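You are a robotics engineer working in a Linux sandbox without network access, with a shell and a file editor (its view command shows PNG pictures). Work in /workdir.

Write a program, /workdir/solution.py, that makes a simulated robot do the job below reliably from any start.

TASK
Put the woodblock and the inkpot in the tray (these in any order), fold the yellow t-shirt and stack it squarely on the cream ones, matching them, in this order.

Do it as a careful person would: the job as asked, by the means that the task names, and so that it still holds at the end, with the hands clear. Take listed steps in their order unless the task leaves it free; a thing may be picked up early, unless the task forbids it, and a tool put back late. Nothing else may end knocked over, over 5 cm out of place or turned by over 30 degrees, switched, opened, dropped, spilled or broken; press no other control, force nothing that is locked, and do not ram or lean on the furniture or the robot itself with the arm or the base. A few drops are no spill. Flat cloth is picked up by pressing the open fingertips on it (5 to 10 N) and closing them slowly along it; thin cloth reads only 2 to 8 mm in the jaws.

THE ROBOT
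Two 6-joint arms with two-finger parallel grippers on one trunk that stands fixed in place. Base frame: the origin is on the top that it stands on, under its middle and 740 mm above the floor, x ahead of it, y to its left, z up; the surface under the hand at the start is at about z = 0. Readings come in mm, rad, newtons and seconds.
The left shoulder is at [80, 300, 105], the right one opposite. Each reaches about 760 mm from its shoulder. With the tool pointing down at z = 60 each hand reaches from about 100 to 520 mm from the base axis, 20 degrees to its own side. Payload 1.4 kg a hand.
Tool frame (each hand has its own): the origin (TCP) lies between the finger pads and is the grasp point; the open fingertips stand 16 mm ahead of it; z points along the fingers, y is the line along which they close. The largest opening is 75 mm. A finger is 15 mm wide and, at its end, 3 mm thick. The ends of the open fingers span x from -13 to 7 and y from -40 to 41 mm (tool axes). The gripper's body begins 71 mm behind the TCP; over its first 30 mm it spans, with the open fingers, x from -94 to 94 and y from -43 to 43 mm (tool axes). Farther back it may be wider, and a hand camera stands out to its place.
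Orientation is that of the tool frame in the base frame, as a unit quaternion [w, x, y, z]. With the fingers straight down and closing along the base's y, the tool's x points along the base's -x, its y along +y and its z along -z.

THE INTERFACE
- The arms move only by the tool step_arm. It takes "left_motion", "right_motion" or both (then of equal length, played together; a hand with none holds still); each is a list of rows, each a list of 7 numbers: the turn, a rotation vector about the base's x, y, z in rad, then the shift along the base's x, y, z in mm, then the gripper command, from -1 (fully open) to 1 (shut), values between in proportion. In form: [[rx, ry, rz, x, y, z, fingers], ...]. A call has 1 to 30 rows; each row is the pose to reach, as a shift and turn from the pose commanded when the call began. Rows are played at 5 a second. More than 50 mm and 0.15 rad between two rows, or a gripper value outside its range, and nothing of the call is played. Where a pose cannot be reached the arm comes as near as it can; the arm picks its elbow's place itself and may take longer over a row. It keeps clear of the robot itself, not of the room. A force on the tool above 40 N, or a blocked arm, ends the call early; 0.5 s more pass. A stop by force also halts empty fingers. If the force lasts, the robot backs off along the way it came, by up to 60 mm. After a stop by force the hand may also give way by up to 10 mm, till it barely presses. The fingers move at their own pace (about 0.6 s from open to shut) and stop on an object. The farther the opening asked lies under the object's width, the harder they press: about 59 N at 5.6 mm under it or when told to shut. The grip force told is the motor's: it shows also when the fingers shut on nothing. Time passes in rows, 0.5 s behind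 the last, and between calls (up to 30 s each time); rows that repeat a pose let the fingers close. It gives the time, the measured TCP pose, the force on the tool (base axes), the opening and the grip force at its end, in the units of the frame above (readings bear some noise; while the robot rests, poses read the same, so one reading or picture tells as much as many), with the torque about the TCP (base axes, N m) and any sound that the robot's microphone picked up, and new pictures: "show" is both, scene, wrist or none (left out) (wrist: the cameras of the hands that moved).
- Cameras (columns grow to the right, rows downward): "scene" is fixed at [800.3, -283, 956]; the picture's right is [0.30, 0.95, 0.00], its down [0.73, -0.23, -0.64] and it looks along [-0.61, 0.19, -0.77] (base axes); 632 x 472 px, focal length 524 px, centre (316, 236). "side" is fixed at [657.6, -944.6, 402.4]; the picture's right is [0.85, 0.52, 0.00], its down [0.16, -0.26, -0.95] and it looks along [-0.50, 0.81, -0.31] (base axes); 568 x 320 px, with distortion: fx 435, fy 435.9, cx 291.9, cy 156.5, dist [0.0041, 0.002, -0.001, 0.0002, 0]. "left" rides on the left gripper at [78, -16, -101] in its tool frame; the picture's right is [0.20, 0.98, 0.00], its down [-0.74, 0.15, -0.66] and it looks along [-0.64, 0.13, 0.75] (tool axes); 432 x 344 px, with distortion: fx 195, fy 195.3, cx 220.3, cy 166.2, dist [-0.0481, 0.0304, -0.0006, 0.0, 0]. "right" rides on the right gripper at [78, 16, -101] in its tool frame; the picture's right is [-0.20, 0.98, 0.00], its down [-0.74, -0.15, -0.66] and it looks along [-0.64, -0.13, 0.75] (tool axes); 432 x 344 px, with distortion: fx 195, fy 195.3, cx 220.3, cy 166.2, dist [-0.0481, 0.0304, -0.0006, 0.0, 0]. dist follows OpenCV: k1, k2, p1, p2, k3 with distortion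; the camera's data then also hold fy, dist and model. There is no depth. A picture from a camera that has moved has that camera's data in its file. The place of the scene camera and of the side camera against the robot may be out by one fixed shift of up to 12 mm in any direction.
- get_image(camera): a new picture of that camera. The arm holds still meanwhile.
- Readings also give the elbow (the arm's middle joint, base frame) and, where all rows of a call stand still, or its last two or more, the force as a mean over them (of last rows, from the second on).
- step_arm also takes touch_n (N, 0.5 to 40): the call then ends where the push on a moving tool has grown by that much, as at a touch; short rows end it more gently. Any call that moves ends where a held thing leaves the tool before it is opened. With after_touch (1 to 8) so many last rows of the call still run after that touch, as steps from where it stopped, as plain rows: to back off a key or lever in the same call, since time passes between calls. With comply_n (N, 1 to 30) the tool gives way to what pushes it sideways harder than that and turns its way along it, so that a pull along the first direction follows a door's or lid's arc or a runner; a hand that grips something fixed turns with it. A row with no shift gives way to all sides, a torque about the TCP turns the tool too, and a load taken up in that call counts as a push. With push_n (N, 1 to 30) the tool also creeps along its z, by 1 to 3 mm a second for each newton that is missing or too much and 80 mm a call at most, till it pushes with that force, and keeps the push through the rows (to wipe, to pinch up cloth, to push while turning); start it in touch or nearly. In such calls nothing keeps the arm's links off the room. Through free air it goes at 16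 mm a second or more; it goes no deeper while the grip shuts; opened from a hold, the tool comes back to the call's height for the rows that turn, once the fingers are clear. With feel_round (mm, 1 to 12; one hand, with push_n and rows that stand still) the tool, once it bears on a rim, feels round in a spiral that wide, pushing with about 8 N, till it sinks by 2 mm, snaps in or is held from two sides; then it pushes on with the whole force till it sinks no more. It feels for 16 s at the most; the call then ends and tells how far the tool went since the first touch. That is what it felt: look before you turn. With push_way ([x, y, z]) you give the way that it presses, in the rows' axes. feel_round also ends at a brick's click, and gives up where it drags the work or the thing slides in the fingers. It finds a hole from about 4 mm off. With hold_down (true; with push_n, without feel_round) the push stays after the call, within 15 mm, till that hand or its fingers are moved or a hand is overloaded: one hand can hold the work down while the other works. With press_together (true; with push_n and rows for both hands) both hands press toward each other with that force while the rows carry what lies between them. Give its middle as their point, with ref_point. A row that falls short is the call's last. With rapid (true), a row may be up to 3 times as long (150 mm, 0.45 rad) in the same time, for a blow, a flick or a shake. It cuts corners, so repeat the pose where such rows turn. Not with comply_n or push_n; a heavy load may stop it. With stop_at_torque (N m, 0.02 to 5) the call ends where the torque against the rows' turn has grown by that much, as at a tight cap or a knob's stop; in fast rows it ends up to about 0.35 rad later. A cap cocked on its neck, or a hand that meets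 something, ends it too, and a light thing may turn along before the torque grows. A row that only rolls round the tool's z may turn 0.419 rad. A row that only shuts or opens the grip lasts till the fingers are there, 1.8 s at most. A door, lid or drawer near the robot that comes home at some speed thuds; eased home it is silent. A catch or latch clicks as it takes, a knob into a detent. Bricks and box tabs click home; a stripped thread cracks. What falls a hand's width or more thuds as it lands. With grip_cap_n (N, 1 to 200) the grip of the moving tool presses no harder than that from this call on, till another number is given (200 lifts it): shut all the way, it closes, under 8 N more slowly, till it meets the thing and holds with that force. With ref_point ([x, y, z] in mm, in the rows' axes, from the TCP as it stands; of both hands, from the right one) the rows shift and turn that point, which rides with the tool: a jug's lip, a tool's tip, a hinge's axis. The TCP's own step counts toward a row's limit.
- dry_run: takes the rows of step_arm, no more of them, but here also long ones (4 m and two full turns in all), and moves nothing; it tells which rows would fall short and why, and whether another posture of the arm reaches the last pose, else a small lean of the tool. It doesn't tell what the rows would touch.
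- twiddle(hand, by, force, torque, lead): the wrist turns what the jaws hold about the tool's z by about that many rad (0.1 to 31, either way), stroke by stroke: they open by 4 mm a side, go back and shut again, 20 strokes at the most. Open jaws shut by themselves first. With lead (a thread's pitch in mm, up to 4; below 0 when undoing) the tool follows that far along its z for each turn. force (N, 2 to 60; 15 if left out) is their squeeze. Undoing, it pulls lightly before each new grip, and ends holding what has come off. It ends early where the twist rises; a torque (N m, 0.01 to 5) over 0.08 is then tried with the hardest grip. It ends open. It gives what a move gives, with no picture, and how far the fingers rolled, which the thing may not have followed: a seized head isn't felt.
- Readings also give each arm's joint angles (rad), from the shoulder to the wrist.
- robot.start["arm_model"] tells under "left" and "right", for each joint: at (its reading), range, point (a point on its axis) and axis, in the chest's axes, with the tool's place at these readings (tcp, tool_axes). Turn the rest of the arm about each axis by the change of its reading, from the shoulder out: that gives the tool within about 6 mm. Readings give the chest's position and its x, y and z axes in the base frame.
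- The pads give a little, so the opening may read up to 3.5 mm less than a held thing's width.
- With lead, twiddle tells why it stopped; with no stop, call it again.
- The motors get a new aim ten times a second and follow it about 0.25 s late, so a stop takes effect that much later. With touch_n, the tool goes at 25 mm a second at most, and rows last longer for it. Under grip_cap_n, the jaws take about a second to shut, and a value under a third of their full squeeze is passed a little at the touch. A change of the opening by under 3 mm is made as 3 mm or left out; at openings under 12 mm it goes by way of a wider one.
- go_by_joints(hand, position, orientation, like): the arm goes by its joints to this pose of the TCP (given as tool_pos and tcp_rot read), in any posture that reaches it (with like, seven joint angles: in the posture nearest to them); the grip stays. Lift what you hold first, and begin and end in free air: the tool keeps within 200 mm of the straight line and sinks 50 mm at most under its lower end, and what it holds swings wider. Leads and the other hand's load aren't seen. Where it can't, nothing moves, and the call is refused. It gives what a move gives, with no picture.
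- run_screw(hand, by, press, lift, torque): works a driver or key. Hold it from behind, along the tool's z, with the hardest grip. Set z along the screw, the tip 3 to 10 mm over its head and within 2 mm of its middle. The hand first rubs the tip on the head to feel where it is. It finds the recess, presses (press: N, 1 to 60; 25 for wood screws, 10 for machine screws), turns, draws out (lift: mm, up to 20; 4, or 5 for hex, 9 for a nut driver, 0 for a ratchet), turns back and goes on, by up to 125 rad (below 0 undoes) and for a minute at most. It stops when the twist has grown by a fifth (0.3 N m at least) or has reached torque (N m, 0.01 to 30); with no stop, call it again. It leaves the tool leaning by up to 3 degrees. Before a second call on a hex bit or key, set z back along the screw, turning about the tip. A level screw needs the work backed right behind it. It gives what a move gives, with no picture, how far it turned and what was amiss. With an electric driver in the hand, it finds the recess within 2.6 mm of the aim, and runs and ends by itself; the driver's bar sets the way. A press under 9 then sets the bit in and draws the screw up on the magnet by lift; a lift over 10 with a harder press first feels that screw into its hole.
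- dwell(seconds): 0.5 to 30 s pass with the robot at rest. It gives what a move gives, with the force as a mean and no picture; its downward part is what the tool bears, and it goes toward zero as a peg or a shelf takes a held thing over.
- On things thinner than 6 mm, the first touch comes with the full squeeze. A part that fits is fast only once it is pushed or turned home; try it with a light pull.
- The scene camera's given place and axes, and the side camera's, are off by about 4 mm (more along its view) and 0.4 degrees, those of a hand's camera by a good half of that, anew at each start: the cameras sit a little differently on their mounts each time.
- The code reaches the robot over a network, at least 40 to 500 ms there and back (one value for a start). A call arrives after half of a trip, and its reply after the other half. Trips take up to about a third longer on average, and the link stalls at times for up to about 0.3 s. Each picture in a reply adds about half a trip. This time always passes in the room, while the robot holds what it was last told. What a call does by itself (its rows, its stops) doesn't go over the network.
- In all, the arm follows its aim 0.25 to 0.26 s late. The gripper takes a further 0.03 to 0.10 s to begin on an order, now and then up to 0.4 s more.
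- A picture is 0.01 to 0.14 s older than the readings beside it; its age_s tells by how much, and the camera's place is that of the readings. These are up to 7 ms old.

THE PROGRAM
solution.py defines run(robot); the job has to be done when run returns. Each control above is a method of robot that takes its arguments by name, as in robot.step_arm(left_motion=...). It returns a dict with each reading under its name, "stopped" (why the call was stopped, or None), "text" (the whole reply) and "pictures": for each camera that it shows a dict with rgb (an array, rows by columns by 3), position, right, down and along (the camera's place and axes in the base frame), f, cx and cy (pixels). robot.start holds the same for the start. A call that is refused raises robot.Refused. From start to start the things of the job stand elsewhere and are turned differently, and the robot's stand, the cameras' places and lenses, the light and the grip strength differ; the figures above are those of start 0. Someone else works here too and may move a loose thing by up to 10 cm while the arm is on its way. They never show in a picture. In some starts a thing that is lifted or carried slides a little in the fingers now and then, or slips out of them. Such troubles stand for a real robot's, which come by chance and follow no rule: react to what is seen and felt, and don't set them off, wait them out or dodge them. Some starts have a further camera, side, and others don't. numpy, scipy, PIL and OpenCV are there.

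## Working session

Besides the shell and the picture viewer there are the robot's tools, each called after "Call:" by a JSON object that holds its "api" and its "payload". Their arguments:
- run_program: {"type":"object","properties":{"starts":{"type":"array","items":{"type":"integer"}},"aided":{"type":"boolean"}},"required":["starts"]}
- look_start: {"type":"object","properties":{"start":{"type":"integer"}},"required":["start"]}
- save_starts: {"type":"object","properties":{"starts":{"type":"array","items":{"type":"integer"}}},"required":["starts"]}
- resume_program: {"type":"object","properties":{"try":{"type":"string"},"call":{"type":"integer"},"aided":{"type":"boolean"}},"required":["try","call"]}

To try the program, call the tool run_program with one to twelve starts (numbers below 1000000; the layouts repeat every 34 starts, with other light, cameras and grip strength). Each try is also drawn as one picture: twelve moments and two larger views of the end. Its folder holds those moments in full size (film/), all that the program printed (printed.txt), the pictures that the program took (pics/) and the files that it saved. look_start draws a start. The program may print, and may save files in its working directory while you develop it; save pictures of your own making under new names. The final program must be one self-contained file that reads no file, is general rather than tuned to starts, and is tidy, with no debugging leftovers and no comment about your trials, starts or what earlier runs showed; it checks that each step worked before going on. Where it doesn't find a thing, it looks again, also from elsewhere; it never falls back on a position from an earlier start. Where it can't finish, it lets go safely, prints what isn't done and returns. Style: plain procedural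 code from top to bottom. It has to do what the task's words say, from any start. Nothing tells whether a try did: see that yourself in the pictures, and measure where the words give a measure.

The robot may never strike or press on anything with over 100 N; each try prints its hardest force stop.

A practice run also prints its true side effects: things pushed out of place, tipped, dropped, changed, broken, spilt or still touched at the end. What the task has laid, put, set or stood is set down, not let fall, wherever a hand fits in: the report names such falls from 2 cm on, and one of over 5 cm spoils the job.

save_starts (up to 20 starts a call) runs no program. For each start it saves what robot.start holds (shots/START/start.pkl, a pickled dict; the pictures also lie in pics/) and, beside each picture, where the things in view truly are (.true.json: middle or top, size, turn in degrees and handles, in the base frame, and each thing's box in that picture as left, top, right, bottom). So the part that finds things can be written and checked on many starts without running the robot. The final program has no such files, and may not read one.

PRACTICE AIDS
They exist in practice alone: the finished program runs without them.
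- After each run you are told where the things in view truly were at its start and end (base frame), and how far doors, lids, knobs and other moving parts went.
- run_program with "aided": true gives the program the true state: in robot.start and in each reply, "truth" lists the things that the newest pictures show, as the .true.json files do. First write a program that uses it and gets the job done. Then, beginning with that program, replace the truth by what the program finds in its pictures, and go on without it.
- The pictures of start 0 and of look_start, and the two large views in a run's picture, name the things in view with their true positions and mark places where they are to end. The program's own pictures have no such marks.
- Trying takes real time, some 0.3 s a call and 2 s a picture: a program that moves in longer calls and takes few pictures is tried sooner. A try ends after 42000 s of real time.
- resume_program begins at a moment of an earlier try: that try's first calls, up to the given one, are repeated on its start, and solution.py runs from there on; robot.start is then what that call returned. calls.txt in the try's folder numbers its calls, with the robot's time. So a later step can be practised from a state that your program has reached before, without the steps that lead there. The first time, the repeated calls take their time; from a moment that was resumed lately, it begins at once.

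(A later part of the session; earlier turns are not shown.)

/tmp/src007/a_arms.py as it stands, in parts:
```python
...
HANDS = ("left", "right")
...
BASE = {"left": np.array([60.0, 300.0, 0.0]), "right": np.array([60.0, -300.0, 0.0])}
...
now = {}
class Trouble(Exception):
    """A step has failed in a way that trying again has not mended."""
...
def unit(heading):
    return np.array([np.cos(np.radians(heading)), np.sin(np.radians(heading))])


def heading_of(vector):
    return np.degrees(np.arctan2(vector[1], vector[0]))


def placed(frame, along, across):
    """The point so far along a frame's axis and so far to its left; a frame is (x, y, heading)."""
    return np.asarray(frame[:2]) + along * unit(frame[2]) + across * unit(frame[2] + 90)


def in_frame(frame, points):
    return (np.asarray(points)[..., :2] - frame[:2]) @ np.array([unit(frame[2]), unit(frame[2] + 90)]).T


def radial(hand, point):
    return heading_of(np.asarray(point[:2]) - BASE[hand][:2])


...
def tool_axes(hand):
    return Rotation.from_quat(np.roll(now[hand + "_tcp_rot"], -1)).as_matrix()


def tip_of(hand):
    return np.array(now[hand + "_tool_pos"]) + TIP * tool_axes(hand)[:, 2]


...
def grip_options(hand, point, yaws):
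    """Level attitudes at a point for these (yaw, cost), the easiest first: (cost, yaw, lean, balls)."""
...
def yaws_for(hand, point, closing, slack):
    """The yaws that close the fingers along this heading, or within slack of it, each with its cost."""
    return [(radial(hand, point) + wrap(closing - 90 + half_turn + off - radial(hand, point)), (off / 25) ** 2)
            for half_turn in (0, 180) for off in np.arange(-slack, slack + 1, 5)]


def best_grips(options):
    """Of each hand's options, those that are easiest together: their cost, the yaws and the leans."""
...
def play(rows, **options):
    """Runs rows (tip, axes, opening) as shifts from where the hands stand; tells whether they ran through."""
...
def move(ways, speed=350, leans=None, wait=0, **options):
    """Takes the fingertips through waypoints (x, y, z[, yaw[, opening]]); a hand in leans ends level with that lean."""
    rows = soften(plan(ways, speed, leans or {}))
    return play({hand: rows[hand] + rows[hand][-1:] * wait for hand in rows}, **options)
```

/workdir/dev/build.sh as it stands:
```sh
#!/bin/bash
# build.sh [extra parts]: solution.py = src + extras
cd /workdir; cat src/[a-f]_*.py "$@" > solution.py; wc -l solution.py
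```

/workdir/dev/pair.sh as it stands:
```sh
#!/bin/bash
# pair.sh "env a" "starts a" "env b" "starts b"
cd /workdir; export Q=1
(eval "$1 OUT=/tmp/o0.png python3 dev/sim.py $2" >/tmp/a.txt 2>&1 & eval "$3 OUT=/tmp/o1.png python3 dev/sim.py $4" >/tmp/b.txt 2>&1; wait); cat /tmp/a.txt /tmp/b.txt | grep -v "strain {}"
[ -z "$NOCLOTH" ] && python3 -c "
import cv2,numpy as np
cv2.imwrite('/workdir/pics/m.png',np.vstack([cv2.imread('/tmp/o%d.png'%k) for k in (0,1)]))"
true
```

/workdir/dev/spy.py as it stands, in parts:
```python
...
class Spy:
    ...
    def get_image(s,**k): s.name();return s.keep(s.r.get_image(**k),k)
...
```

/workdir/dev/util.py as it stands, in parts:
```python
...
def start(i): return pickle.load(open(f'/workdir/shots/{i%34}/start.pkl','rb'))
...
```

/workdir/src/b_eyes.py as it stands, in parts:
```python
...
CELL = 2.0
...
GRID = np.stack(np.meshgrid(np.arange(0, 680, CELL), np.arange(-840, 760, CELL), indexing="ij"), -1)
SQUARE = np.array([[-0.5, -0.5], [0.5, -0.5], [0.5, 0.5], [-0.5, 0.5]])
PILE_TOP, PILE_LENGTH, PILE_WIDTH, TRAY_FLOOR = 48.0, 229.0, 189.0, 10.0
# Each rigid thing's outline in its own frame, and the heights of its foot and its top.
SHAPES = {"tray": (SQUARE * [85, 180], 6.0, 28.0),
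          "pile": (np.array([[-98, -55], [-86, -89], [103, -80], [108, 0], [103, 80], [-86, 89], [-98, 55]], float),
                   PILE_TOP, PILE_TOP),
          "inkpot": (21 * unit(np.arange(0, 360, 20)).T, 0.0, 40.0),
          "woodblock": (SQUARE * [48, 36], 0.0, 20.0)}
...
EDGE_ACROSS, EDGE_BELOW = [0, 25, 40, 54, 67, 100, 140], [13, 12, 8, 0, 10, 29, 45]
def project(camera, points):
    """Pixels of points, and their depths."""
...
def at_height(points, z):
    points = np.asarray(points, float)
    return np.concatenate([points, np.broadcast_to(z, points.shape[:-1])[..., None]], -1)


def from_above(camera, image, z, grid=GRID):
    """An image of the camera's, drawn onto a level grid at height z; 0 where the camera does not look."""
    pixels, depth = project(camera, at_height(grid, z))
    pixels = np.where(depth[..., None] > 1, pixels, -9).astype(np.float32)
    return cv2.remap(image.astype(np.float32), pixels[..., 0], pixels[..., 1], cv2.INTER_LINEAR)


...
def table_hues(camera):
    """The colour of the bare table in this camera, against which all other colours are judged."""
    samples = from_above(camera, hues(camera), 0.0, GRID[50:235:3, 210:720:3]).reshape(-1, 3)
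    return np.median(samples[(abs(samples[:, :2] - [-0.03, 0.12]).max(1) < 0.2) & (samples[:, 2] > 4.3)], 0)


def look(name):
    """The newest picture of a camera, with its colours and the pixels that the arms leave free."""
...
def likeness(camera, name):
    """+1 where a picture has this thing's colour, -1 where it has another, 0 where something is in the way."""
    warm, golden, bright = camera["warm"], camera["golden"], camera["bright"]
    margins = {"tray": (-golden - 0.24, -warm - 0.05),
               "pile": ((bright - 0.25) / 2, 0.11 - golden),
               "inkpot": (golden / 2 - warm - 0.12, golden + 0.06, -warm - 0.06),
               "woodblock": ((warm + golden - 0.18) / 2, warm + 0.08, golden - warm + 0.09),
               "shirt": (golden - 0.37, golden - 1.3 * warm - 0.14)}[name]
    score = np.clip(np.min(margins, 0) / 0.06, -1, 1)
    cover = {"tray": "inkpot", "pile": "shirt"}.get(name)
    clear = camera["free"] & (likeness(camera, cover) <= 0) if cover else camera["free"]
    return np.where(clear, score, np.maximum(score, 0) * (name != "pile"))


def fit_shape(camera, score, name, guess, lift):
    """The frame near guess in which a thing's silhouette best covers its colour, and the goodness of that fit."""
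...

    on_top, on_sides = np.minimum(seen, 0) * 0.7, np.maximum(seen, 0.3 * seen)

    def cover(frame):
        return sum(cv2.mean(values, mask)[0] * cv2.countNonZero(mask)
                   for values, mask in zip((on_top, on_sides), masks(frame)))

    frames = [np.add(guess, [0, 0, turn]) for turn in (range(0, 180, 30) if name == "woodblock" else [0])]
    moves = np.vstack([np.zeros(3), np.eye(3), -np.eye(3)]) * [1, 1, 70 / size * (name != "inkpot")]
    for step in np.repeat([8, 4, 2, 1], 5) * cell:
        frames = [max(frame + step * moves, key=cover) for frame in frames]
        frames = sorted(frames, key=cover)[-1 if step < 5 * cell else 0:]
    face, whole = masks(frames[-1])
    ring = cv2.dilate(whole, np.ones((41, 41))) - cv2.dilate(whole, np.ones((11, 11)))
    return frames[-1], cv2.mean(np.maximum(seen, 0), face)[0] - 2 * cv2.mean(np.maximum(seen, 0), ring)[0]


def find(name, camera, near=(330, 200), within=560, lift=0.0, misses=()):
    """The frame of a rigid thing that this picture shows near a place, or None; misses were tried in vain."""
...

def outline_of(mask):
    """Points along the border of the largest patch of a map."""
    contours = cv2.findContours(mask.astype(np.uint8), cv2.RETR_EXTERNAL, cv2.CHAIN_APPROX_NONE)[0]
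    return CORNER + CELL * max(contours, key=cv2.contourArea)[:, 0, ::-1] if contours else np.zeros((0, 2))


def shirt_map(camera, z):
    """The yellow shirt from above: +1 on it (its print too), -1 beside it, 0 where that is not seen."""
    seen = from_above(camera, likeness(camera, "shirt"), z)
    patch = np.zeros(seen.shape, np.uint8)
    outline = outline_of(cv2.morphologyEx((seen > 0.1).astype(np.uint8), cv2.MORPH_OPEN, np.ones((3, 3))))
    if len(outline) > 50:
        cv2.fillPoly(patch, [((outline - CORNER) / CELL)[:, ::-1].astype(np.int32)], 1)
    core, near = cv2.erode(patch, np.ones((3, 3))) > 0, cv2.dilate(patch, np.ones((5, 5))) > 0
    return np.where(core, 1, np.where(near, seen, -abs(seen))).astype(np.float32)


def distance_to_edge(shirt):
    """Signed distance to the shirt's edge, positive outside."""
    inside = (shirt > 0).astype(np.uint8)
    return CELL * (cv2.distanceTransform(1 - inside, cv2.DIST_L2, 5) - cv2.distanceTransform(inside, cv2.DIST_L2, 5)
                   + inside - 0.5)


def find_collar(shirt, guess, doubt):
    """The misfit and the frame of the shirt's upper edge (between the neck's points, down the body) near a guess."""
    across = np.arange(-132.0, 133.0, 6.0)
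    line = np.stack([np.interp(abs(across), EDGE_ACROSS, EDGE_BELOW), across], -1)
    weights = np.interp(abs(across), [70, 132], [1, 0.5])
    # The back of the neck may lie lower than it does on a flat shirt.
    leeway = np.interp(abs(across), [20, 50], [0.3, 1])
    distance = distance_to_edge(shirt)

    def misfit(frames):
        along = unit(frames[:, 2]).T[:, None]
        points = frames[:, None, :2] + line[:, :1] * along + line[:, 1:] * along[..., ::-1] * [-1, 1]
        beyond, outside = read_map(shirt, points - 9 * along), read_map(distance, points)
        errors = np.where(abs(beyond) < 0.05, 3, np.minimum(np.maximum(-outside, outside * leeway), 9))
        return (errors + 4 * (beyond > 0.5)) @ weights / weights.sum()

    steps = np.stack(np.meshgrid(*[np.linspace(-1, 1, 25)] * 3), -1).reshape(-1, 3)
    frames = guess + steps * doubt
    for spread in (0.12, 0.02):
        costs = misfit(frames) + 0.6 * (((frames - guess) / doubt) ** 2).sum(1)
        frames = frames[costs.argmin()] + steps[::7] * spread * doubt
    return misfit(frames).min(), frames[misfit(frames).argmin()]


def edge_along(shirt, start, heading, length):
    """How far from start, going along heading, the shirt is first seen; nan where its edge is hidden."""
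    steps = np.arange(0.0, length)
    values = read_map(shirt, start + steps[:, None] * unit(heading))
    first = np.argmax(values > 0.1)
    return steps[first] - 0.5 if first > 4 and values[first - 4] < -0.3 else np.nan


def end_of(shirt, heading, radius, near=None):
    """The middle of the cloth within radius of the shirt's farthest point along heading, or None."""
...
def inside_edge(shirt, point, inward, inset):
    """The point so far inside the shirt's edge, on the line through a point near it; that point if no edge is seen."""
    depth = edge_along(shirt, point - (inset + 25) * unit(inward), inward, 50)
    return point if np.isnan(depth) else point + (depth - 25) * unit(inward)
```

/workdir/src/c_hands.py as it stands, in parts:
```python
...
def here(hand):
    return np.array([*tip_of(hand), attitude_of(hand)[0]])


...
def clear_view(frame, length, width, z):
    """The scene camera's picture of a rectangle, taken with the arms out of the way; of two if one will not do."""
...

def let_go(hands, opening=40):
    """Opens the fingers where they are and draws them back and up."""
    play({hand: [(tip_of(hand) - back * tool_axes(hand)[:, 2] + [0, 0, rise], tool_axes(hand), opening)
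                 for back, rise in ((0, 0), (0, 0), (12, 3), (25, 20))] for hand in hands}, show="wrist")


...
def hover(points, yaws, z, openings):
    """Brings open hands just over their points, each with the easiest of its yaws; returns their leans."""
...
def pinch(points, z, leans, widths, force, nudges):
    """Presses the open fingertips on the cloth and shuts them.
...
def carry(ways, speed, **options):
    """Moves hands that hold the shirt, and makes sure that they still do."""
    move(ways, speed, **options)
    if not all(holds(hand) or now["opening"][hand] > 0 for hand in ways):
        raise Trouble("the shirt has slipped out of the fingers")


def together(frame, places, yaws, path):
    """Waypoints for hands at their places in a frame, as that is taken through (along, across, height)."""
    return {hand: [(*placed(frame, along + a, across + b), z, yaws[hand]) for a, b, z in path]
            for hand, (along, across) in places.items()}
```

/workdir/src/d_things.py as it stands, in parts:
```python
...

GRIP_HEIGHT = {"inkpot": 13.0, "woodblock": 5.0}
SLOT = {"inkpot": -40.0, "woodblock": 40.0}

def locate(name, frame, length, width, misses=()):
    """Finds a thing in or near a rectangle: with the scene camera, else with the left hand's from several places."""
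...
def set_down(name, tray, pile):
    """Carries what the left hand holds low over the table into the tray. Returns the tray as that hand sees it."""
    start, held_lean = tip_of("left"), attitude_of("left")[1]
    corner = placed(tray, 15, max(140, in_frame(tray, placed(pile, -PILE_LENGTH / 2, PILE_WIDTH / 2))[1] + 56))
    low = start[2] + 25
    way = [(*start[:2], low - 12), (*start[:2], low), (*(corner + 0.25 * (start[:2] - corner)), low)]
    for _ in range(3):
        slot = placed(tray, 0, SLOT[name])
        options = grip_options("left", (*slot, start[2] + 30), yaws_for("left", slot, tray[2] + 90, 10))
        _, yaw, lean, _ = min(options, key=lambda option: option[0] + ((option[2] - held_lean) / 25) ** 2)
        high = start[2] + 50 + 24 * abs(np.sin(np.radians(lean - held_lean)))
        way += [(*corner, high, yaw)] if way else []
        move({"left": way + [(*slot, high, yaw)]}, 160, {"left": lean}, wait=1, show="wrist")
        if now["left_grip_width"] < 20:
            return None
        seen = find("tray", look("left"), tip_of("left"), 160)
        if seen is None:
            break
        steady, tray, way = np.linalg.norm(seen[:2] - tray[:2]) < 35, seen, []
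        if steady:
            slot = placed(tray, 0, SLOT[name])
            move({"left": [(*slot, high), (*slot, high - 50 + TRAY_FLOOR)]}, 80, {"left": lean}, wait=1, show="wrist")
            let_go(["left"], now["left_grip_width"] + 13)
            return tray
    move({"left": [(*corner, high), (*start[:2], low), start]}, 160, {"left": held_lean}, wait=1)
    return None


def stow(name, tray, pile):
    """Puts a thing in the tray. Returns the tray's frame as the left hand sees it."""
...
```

```bash
cd /workdir; rm -rf /tmp/src008; cp -r src /tmp/src008; cp -r src dev/src008
python3 - <<'EOF'
import re
def sub(f,a,b,n=1):
    s=open(f).read();assert s.count(a)>=1,(f,a);open(f,'w').write(s.replace(a,b) if n==0 else s.replace(a,b,n))
f='src/b_eyes.py'
sub(f,'''SHAPES = {"tray": (SQUARE * [85, 180], 6.0, 28.0),
          "pile": (np.array([[-98, -55], [-86, -89], [103, -80], [108, 0], [103, 80], [-86, 89], [-98, 55]], float),
                   PILE_TOP, PILE_TOP),
''','''SHAPES = {"tray": (SQUARE * [85, 180], 6.0, 28.0),
          "pile": (PILE_OUTLINE, PILE_TOP, PILE_TOP),
          "pile's corner": (PILE_OUTLINE, 10.0, PILE_TOP),
''')
sub(f,'''# Each rigid thing's''','''PILE_OUTLINE = np.array([[-98, -55], [-86, -89], [103, -80], [108, 0], [103, 80], [-86, 89], [-98, 55]], float)
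# Each rigid thing's''')
sub(f,'''               "inkpot": (golden''','''               "pile's corner": (2 * (warm - 0.02), 0.16 - golden, golden + 0.16),
               "inkpot": (golden''')
sub(f,'''70 / size * (name != "inkpot")]''','''70 / size * (name not in ("inkpot", "pile's corner"))]''')
sub(f,'''    seen = from_above(camera, likeness(camera, "shirt"), z)
''','''    steep = np.linalg.norm(GRID - camera["position"][:2], axis=-1) < 2.2 * (camera["position"][2] - z)
    seen = from_above(camera, likeness(camera, "shirt"), z) * steep
''')
sub(f,'''    return CELL * (cv2.distanceTransform(1 - inside, cv2.DIST_L2, 5) - cv2.distanceTransform(inside, cv2.DIST_L2, 5)
                   + inside - 0.5)''','''    outward, inward = (np.minimum(cv2.distanceTransform(mask, cv2.DIST_L2, 5), 99) for mask in (1 - inside, inside))
    return CELL * (outward - inward + inside - 0.5)''')
sub(f,'''def find_collar(shirt, guess, doubt):''','''def find_collar(shirt, guess, doubt, half):''')
sub(f,'''np.arange(-132.0, 133.0, 6.0)''','''np.linspace(-half, half, 45)''')
sub(f,'''def outline_of(mask):''','''def pile_beside(hand, pile):
    """The pile's frame as told by its corner next to a hand's fingertips, where the hand's tilt matters least."""
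    camera = look(hand)
    circle = project(camera, at_height(tip_of(hand)[:2] + 70 * unit(np.arange(0, 360, 10)).T, PILE_TOP))[0]
    near = cv2.fillConvexPoly(np.zeros(camera["free"].shape, np.uint8), circle.astype(np.int32), 1) * camera["free"]
    return fit_shape(camera, likeness(camera, "pile's corner") * near, "pile's corner", pile, 0)[0]


def outline_of(mask):''')
f='src/c_hands.py'
sub(f,'''def let_go(hands, opening=40):
    """Opens the fingers where they are and draws them back and up."""
    play({hand: [(tip_of(hand) - back * tool_axes(hand)[:, 2] + [0, 0, rise], tool_axes(hand), opening)
                 for back, rise in ((0, 0), (0, 0), (12, 3), (25, 20))] for hand in hands}, show="wrist")
''','''def let_go(hands, opening=30):
    """Opens the fingers and draws them back and up; a tilted hand rises so that its lower finger does not dig in."""
    rows = {}
    for hand in hands:
        tip, axes, width = tip_of(hand), tool_axes(hand), now[hand + "_grip_width"]
        lift = (opening - width) / 2 * abs(axes[2, 1])
        rows[hand] = [(tip - back * axes[:, 2] + [0, 0, rise + lift], axes, width + share * (opening - width))
                      for back, rise, share in ((0, 0, 0.6), (0, 0, 1), (12, 3, 1), (25, 20, 1))]
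    play(rows, show="wrist")
''')
f='src/d_things.py'
sub(f,'"inkpot": 13.0','"inkpot": 15.0')
sub(f,'''SLOT = {''','''LIFT = {"inkpot": 54.0, "woodblock": 49.0}
SLOT = {''')
sub(f,'high = start[2] + 50 + 24','high = start[2] + LIFT[name] + 24')
sub(f,'high - 50 + TRAY_FLOOR','high - LIFT[name] + TRAY_FLOOR')
EOF
cat > src/e_shirt.py <<'EOF'


# ---------------------------------------------------------------- the shirt

# From the shirt's middle: where it is held to fold it, where to lay it out anew, and the lines of the side folds.
SHOULDER, BESIDE_NECK, FOLD_LINE = 102.0, 70.0, 95.0
# From the collar of the halved shirt: its hem and its fold; and how far from its ends the hands take it.
HEM, LENGTH, FROM_END = 45.0, 225.0, {"left": 27.0, "right": 79.0}
SHIFT, SPEED, JAWS = 45.0, 200, 60.0
END, FAR, TOUCH, TWIST = 70, 116, 32, 16


def see_shirt(frame, length, width, z):
    """A map of the shirt, which is expected within this rectangle."""
    now["overview"] = clear_view(frame, length, width, z)
    shirt = shirt_map(now["overview"], z)
    if not (shirt > 0).any():
        raise Trouble("the shirt is nowhere to be seen")
    return shirt


def drag_out(pile):
    """Drags the heap by its sleeve toward the left arm, which draws the collar and the shoulders out."""
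    heap = GRID[shirt_map(now["overview"], 20) > 0]
    middle = heap.mean(0) if len(heap) > 1000 else (260, pile[1] - 560)
    cuff = end_of(see_shirt((*middle, 0), 300, 340, 3), 108, 32)
    yaw = min(40, radial("right", cuff) + 105)
    leans = hover({"right": cuff}, {"right": [(yaw, 0)]}, 0, {"right": 34})
    closer = end_of(shirt_map(look("right"), 3), 108, 32, cuff)
    cuff = cuff if closer is None else closer
    pinch({"right": cuff}, 0, leans, (1.5, 9), 8, {"right": [-8 * unit(108)] * 2})
    # A heap near the robot is drawn outward too, so that the right hand finds room at its shoulder.
    outward = max(270 - cuff[0], 0)
    goal = np.array([320 + outward / 4, max(min(placed(pile, -63, -155)[1], max(cuff[1] + 310, -60)), -80)])
    on_pile = in_frame(pile, goal)[1] > -150
    first = cuff + 60 * unit(95 if cuff[0] > 230 or cuff[1] > -300 else 50)
    second = (335 + 0.7 * outward, max(first[1] + 30, goal[1] - 150))
    end = (*goal, 16 + PILE_TOP * on_pile)
    leans = best_grips({"right": grip_options("right", end, [(yaw, 0)])})[2]
    carry({"right": [(*cuff, 134), (*first, 134), (*second, 134), (*(goal + [outward / 5, -40]), 128), end],
           "left": [here("left"), here("left"), (290, max(goal[1] + 280, 220), 170, 0)]}, 250, leans=leans)
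    let_go(["right"], 40)
    now["collar"] = np.array([*(goal - [120, 200]), -12]), 0.0


def shoulder_point(shirt, collar, across):
    """A point just inside the shirt's upper edge, so far from its middle, and the heading from the edge inward."""
    inward = collar[2] - np.sign(across) * 25
    point = placed(collar, np.interp(abs(across), EDGE_ACROSS, EDGE_BELOW), across) + 6 * unit(inward)
    return inside_edge(shirt, point, inward, 6), inward


def side_places(length, side):
    """Where the hands pinch the halved shirt, from its collar: on the line of one side fold."""
    return {"left": (length - FROM_END["left"], side * FOLD_LINE), "right": (FROM_END["right"], side * FOLD_LINE)}


def plan_halving(pile):
    """Where the halved shirt's collar is to lie and how high, and on which side it is then easiest to pinch."""
    places = [(*placed(pile, -LENGTH / 2 - 12, -side * shift), pile[2], PILE_TOP, side, (SHIFT - shift) / 50)
              for side in (-1, 1) for shift in (SHIFT, SHIFT - 20)]
    places += [(*placed((345, min(pile[1] - 290, 40 - 60 * (side > 0)), -12), -LENGTH / 2, 0), -12, 0.0, side, 1)
               for side in (-1, 1)]
    options = []
    for *frame, z, side, cost in places:
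        for hand, place in side_places(LENGTH, side).items():
            point = placed(frame, *place)
            easiest = grip_options(hand, (*point, z), yaws_for(hand, point, frame[2] + 90, 15))[0]
            cost += easiest[0] + (max(easiest[2] - 15, 0) / 15) ** 2
        cost += 5 * (np.linalg.norm(placed(pile, -35, side * END) - BASE["right"][:2]) > 690)
        options.append((cost, side, z, *frame))
    _, side, z, *frame = min(options)
    now.setdefault("notes", []).append(("target", frame, z, side))
    return np.array(frame), z, side


def take_shoulders(half, target, target_z):
    """Pinches both shoulders so far from the shirt's middle, with yaws that also serve for laying it down at target."""
    place, z = now["collar"]
    shirt = see_shirt((*placed(place, 70, 0), place[2]), 240, 4.5 * half, z + 4)
    misfit, collar = find_collar(shirt, place, np.array([60, 60, 35] if z == 0 else [30, 30, 12]), 1.25 * half)
    now.setdefault("notes", []).append(("collar1", misfit, collar, place))
    if misfit > 6:
        raise Trouble("the collar is not to be seen")
    now["collar"] = collar, z
    sides = dict(zip(HANDS, (half, -half)))
    points, yaws, nudges = {}, {}, {}
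    for hand, across in sides.items():
        points[hand], inward = shoulder_point(shirt, collar, across)
        end = (*placed(target, *in_frame(collar, points[hand])), target_z)
        yaws[hand] = [(yaw, cost + grip_options(hand, end, [(yaw + target[2] - collar[2], 0)])[0][0])
                      for yaw, cost in yaws_for(hand, points[hand], inward, 25)]
        nudges[hand] = (6 * unit(inward), 10 * unit(heading_of(collar[:2] - points[hand])) - 4 * unit(inward))
    leans = hover(points, yaws, z, dict.fromkeys(HANDS, 28))
    for hand, across in sides.items():
        shirt = shirt_map(look(hand), z + 4 + z / 6) * (np.linalg.norm(GRID - tip_of(hand)[:2], axis=-1) < 125)
        misfit, closer = find_collar(shirt, collar, np.array([25, 25, 6]), 1.1 * half)
        now.setdefault("notes", []).append(("collar2", misfit, in_frame(collar, closer)))
        points[hand] = shoulder_point(shirt, closer if misfit < 3.5 else collar, across)[0]
    pinch(points, z, leans, (1.8, 3.6), 8, nudges)


def lay_down(target, z, hem, turn):
    """Hangs the shirt from its shoulders and lays it down with its collar at target, its lower part under its chest.

    The hem touches down at hem from the collar, and the hands go on as far as turn before they come back.
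    """
    line = tip_of("left") - tip_of("right")
    half = np.linalg.norm(line[:2]) / 2 + 4
    below = np.interp(half - 4, EDGE_ACROSS, EDGE_BELOW) + 5
    top = z + 48 - below
    yaws = {hand: here(hand)[3] + target[2] + 90 - heading_of(line) for hand in HANDS}
    places = {"left": (0, half), "right": (0, -half)}
    hang = together(target, places, yaws, [(hem + 5, 0, top + 405)])
    rise = {hand: [(*tip_of(hand)[:2], tip_of(hand)[2] + 90), (370, tip_of(hand)[1], 400), (370, hang[hand][0][1], top + 420)]
            for hand in HANDS}
    carry({hand: rise[hand] + hang[hand] for hand in HANDS}, 300, wait=3, show="scene")
    carry(together(target, places, yaws, [(hem + 20, 0, top + 362), (turn, 0, top + 175)]), SPEED, wait=1)
    back = together(target, places, yaws, [(turn - 10, 0, top + 169), (below + 18, 0, z + 28)])
    leans = best_grips({hand: grip_options(hand, back[hand][-1][:3], [(yaws[hand], 0)]) for hand in HANDS})[2]
    carry(back, SPEED, leans=leans)
    carry(together(target, places, yaws, [(below, 0, z + 8)]), 100, leans=leans)
    line = (*(tip_of("left") + tip_of("right"))[:2] / 2, heading_of(tip_of("left") - tip_of("right")) - 90)
    now["collar"] = np.array([*placed(line, -below, 0), line[2]]), z
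    let_go(HANDS, 34)


def take_side(side):
    """Pinches the halved shirt through all its layers on the line of one side fold. Returns the frame of its middle."""
    collar, z = now["collar"]
    shirt = see_shirt((*placed(collar, LENGTH / 2, 0), collar[2]), 280, 360, z + 10)
    lengths = [300 - edge_along(shirt, placed(collar, 300, side * across), collar[2] + 180, 160) for across in (0, 60, 90)]
    length = np.nanmedian(lengths + [LENGTH])
    now.setdefault("notes", []).append(("lengths", lengths, collar))
    ends = []
    for hand, inward, inset, least in (("left", collar[2] + 180, 27, 3.0), ("right", collar[2], 52, 3.8)):
        point = placed(collar, *side_places(length, side)[hand]) + now["aside"][hand] * unit(collar[2] + 90)
        leans = hover({hand: point}, {hand: yaws_for(hand, point, collar[2] + 90, 15)}, z, {hand: JAWS})
        closer = inside_edge(shirt_map(look(hand), z + 10), point, inward, inset)
        now.setdefault("notes", []).append(("aim", hand, in_frame(collar, point), in_frame(collar, closer)))
        point += 0.8 * (closer - point)
        pinch({hand: point}, z, leans, (least, 12), 10, {hand: [12 * unit(inward)] * 2})
        ends.append(in_frame(collar, point - FROM_END[hand] * unit(inward))[0])
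    return np.array([*placed(collar, np.mean(ends), 0), collar[2]])


def fold_sides(middle, side, pile):
    """Hangs the halved shirt from the line of one side fold and lays it on the pile, both sides under its middle."""
    z = now["collar"][1]
    yaws = {hand: here(hand)[3] + pile[2] - middle[2] for hand in HANDS}
    held = {hand: in_frame(middle, tip_of(hand)) for hand in HANDS}
    ways = together(middle, held, yaws, [(0, -20 * side, z + 100), (0, -50 * side, z + 300)])
    for hand, taut, late in (("left", 5, TWIST), ("right", -5, 0)):
        # The end without the sleeve touches down later, so its hand stays behind the other.
        for across, height in ((TOUCH + 15 + late, 345), (TOUCH + late, 295), (late / 2 - FAR, 162), (late / 2 + 5 - FAR, 154),
                               (END - 10, 28), (END, 12)):
            across = min(side * across + now["aside"][hand], reach_across(pile, held["right"][0], PILE_TOP + height) + 3 * late)
            ways[hand].append((*placed(pile, held[hand][0] + taut, across), PILE_TOP + height, yaws[hand]))
    # The hand whose fingers would point away from the shirt's middle ends upright; the other one makes room.
    upright = "left" if side < 0 else "right"
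    cost, _, leans = best_grips({upright: grip_options(upright, ways[upright][-1][:3], [(yaws[upright], 0)])})
    leans = leans if cost < 1.5 else {}
    carry({hand: ways[hand][:3] for hand in HANDS}, 250, wait=5, show="scene")
    carry({hand: ways[hand][3:5] for hand in HANDS}, SPEED, wait=1)
    carry({hand: ways[hand][5:7] for hand in HANDS}, SPEED, leans=leans)
    carry({hand: ways[hand][7:] for hand in HANDS}, 100, leans=leans)
    now["collar"] = np.array([*placed(pile, -LENGTH / 2, 0), pile[2]]), PILE_TOP
    let_go(HANDS, 24)


def reach_across(frame, along, z):
    """How far to the left of a frame's axis the right hand reaches at this height."""
    base = in_frame(frame, BASE["right"])
    return base[1] + np.sqrt((20 + np.sqrt(752 ** 2 - (z - 105) ** 2)) ** 2 - (along - base[0]) ** 2)


def pat(pile):
    """Presses the loops of the folds flat, all round the stack."""
    spots = [placed(pile, *spot) for spot in ((-50, 68), (20, 68), (84, 68), (84, 0), (84, -68), (20, -68), (-50, -68))]
    for hand in HANDS:
        mine = [spot for spot in spots if (hand == "left") == (np.linalg.norm(spot - BASE["left"][:2]) < 530)]
        if mine:
            hover({hand: mine[0]}, {hand: [(radial(hand, mine[0]), 0)]}, PILE_TOP + 30, {hand: 30})
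            move({hand: [(*spot, PILE_TOP + height, radial(hand, spot)) for spot in mine for height in (66, 8, 8, 8, 66, 66)]}, 350)


def flaws(pile):
    """What the scene camera shows to be wrong with the folded shirt's outline, in words; empty if it is neat."""
    shirt = np.minimum(see_shirt(pile, 330, 300, PILE_TOP + 6), shirt_map(now["overview"], PILE_TOP + 20))
    points = in_frame(pile, GRID[shirt > 0])
    if len(points) < 2000:
        return ["it is not on the pile"]
    low, high = np.percentile(points, [0.1, 99.9], axis=0)
    size = np.array([PILE_LENGTH, PILE_WIDTH])
    fill = len(points) * CELL ** 2 / np.prod(high - low)
    now.setdefault("notes", []).append(("outline", low, high, fill * 100))
    checks = {"its size is not that of the pile": abs(high - low - size).max() > 28,
              "its edges are not those of the pile": max(abs(low + size / 2).max(), abs(high - size / 2).max()) > 27,
              "it is not square": fill < 0.76}
    return [words for words, wrong in checks.items() if wrong]


def put_down(pile):
    """Lowers whatever the hands still hold onto what lies below, and lets go."""
    hands = [hand for hand in HANDS if now["opening"][hand] == 0]
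    if hands:
        on_board = any(abs(in_frame(pile, tip_of(hand))[1]) < 130 for hand in hands)
        move({hand: [(*tip_of(hand)[:2], min(tip_of(hand)[2], 15 + PILE_TOP * on_board))] for hand in hands}, 150)
        let_go(hands, 60)


def fold_shirt(pile):
    """Folds the shirt in half and then on both sides. What does not come out neat is laid out and folded anew."""
    target, z, side = plan_halving(pile)
    shift = sight_pile(pile, side)
    pile, target = pile + shift, target + shift
    drag_out(pile)
    beside = np.array([200, max(pile[1] - 290, -280), -12])
    for attempt in range(ATTEMPTS):
        try:
            if attempt:
                take_shoulders(BESIDE_NECK, beside, 0.0)
                lay_down(beside, 0.0, 150, 210)
            take_shoulders(SHOULDER, target, z)
            lay_down(target, z, HEM, LENGTH + 40)
            fold_sides(take_side(side), side, pile)
            pat(pile)
            wrong = flaws(pile)
        except Trouble as trouble:
            put_down(pile)
            wrong = [str(trouble)]
        if not wrong:
            return
        print(f"The shirt is not neat yet: {', '.join(wrong)}.")
    raise Trouble("the shirt does not come out neat")


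def sight_pile(pile, side):
    """Each hand looks at the pile's corner where it will lay the shirt. Returns how far the scene camera is out."""
    errors = {}
    for hand, along in (("left", 80), ("right", -60)):
        point = placed(pile, along, side * 62)
        yaws = yaws_for(hand, point, pile[2] + 90, 15)
        if grip_options(hand, (*point, PILE_TOP + 18), yaws)[0][0] < 2:
            hover({hand: point}, {hand: yaws}, PILE_TOP - 18, {hand: 75})
            error = in_frame(pile, pile_beside(hand, pile))
            now.setdefault("notes", []).append(("sight", hand, error, pile))
            errors |= {hand: error} if np.linalg.norm(error) < 42 else {}
    mean = 0.9 * np.mean(list(errors.values()) or [[0, 0]], 0)
    now["aside"] = {hand: 0.9 * errors[hand][1] - mean[1] if hand in errors else 0.0 for hand in HANDS}
    now["scene shift"] = np.append(placed(pile, *mean) - pile[:2], 0)
    return now["scene shift"]


ATTEMPTS = 3
EOF
cat > src/f_run.py <<'EOF'


# ---------------------------------------------------------------- the job

def survey(y):
    """Looks over the board, which is expected at y. Returns the frames of the tray and the pile."""
    now["overview"] = clear_view((330, y + 60, 0), 380, 420, 30)
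    tray = find("tray", now["overview"])
    tray = locate("tray", (200, y, 0), 200, 300) if tray is None else tray
    pile = find("pile", now["overview"], placed(tray, 190, 0), 150)
    return tray, locate("pile", (*placed(tray, 190, 0), 0), 300, 300) if pile is None else pile


def run(robot):
    now.update(robot.start, robot=robot, scene=robot.start["pictures"]["scene"], opening=dict.fromkeys(HANDS, 75.0))
    now["table"] = {name: table_hues(robot.start["pictures"][name]) for name in ("scene", *HANDS)}
    now["scene shift"] = np.zeros(3)
    left_to_do = ["put the inkpot in the tray", "put the woodblock in the tray", "fold and stack the shirt"]
    try:
        glimpse = find("tray", look("scene"))
        tray, pile = survey(60 if glimpse is None else glimpse[1])
        for name in SLOT:
            tray = stow(name, tray, pile)
            left_to_do.pop(0)
        play({"left": [(tip_of("left") + [0, 0, 10], tool_axes("left"), 60)]}, grip_cap_n=200)
        fold_shirt(survey(tray[1])[1])
        left_to_do.pop(0)
    except (Trouble, robot.Refused) as trouble:
        print(f"Stopped: {trouble}. Not done: {'; '.join(left_to_do)}.")
EOF
cat > dev/var_sight.py <<'EOF'
class Done(Exception): pass
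def drag_out(pile): raise Done()
_pb=pile_beside
def pile_beside(hand,pile):
    r=_pb(hand,pile);now['robot'].get_image(camera='scene');return r
EOF
dev/build.sh dev/spy.py dev/var_sight.py; N="target sight" NOCLOTH=1 dev/pair.sh "" "0 1 8 10 29 11" "" "3 6 19 24 17 9"
```

```text
1078 solution.py
TROUBLE Done() [1068, 1027, 963, 1075]
start 0 time 35.0 calls 17 cpu 4.2 {} 
('target', [220.95248896924613, -5.0, 0.0], 48.0, 1) ('sight', 'left', array([24.2, 11.2]), array([345.5,  40. ,   0. ])) ('sight', 'right', array([-11.2,  11.2]), array([345.5,  40. ,   0. ]))
TROUBLE Done() [1068, 1027, 963, 1075]
start 1 time 32.9 calls 16 cpu 3.6 {} 
('target', [234.95839491744687, -30.609934783002075, -12], 0.0, -1) ('sight', 'left', array([30.9, -8.6]), array([414.5, 236. , -20. ]))
TROUBLE Done() [1068, 1027, 963, 1075]
start 8 time 31.1 calls 16 cpu 3.5 {} 
('target', [234.95839491744687, 35.390065216997925, -12], 0.0, -1) ('sight', 'left', array([22.4, 14.9]), array([440., 302.,   0.]))
TROUBLE Done() [1068, 1027, 963, 1075]
start 10 time 31.9 calls 16 cpu 3.3 {} 
('target', [234.95839491744687, 63.390065216997925, -12], 0.0, -1) ('sight', 'left', array([19.4, -9.9]), array([411.7, 358.1,   7. ]))
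TROUBLE Done() [1068, 1027, 963, 1075]
start 29 time 32.1 calls 16 cpu 4.0 {} 
('target', [234.95839491744687, 3.3900652169979253, -12], 0.0, 1) ('sight', 'left', array([3.7, 9.3]), array([465.1, 364.5,   0. ]))
TROUBLE Done() [1068, 1027, 963, 1075]
start 11 time 39.8 calls 19 cpu 4.6 {} 
('target', [256.1648732932532, 149.70466009132014, 20.0], 48.0, -1) ('sight', 'left', array([ 21.3, -17.7]), array([388.5, 150. ,  20. ])) ('sight', 'right', array([-23.9, -11.1]), array([388.5, 150. ,  20. ]))
TROUBLE Done() [1068, 1027, 963, 1075]
start 3 time 33.8 calls 17 cpu 4.3 {} 
('target', [292.67012815204686, -43.49184356991863, -7.0], 48.0, 1) ('sight', 'left', array([18.7,  0.4]), array([421.7, -14. ,  -7. ])) ('sight', 'right', array([-20.3,  12.5]), array([421.7, -14. ,  -7. ]))
TROUBLE Done() [1068, 1027, 963, 1075]
start 6 time 34.4 calls 17 cpu 4.0 {} 
('target', [233.91923784391432, -44.392414487254044, -16.0], 48.0, 1) ('sight', 'left', array([-0.8,  9.5]), array([366. , -35.5, -16. ])) ('sight', 'right', array([-36.6,  12.8]), array([366. , -35.5, -16. ]))
TROUBLE Done() [1068, 1027, 963, 1075]
start 19 time 32.1 calls 16 cpu 3.7 {} 
('target', [234.95839491744687, -70.74681254069054, -12], 0.0, 1) ('sight', 'left', array([16.8,  0. ]), array([409.6, 195.9,   0. ]))
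TROUBLE Done() [1068, 1027, 963, 1075]
start 24 time 34.4 calls 17 cpu 4.4 {} 
('target', [260.9438836674238, 133.49184356991861, 7.0], 48.0, -1) ('sight', 'left', array([ 22.5, -15.9]), array([390., 104.,   7.])) ('sight', 'right', array([-22.4, -14.1]), array([390., 104.,   7.]))
TROUBLE Done() [1068, 1027, 963, 1075]
start 17 time 34.2 calls 17 cpu 4.0 {} 
('target', [228.5950220615078, -38.726244484623045, 0.0], 48.0, 1) ('sight', 'left', array([ 7.5, -3.7]), array([353.1,   6.3,   0. ])) ('sight', 'right', array([-85.7,  -0. ]), array([353.1,   6.3,   0. ]))
TROUBLE Done() [1068, 1027, 963, 1075]
start 9 time 40.0 calls 19 cpu 5.2 {} 
('target', [205.49139469817766, 109.62872132760711, 7.0], 48.0, -1) ('sight', 'left', array([ 13. , -16.6]), array([334.5,  80.1,   7. ])) ('sight', 'right', array([-25.9, -11.8]), array([334.5,  80.1,   7. ]))
```

```bash
cd /workdir; python3 - <<'EOF'
def sub(f,a,b):
    s=open(f).read();assert s.count(a)==1,(f,a);open(f,'w').write(s.replace(a,b))
sub('src/e_shirt.py','cost += 5 * (np.linalg.norm(placed(pile, -35, side * END) - BASE["right"][:2]) > 690)','cost += 5 * (side > 0 and reach_across(pile, -35, PILE_TOP) < END + 70)')
EOF
dev/build.sh dev/spy.py dev/var_sight.py; N="target" NOCLOTH=1 dev/pair.sh "" "1 8 29" "" "19 11 10" | grep target
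```

```text
1078 solution.py
('target', [234.95839491744687, -30.609934783002075, -12], 0.0, -1)
('target', [234.95839491744687, 35.390065216997925, -12], 0.0, -1)
('target', [234.95839491744687, 63.390065216997925, -12], 0.0, -1)
('target', [234.95839491744687, -70.74681254069054, -12], 0.0, 1)
('target', [256.1648732932532, 149.70466009132014, 20.0], 48.0, -1)
('target', [234.95839491744687, 63.390065216997925, -12], 0.0, -1)
```

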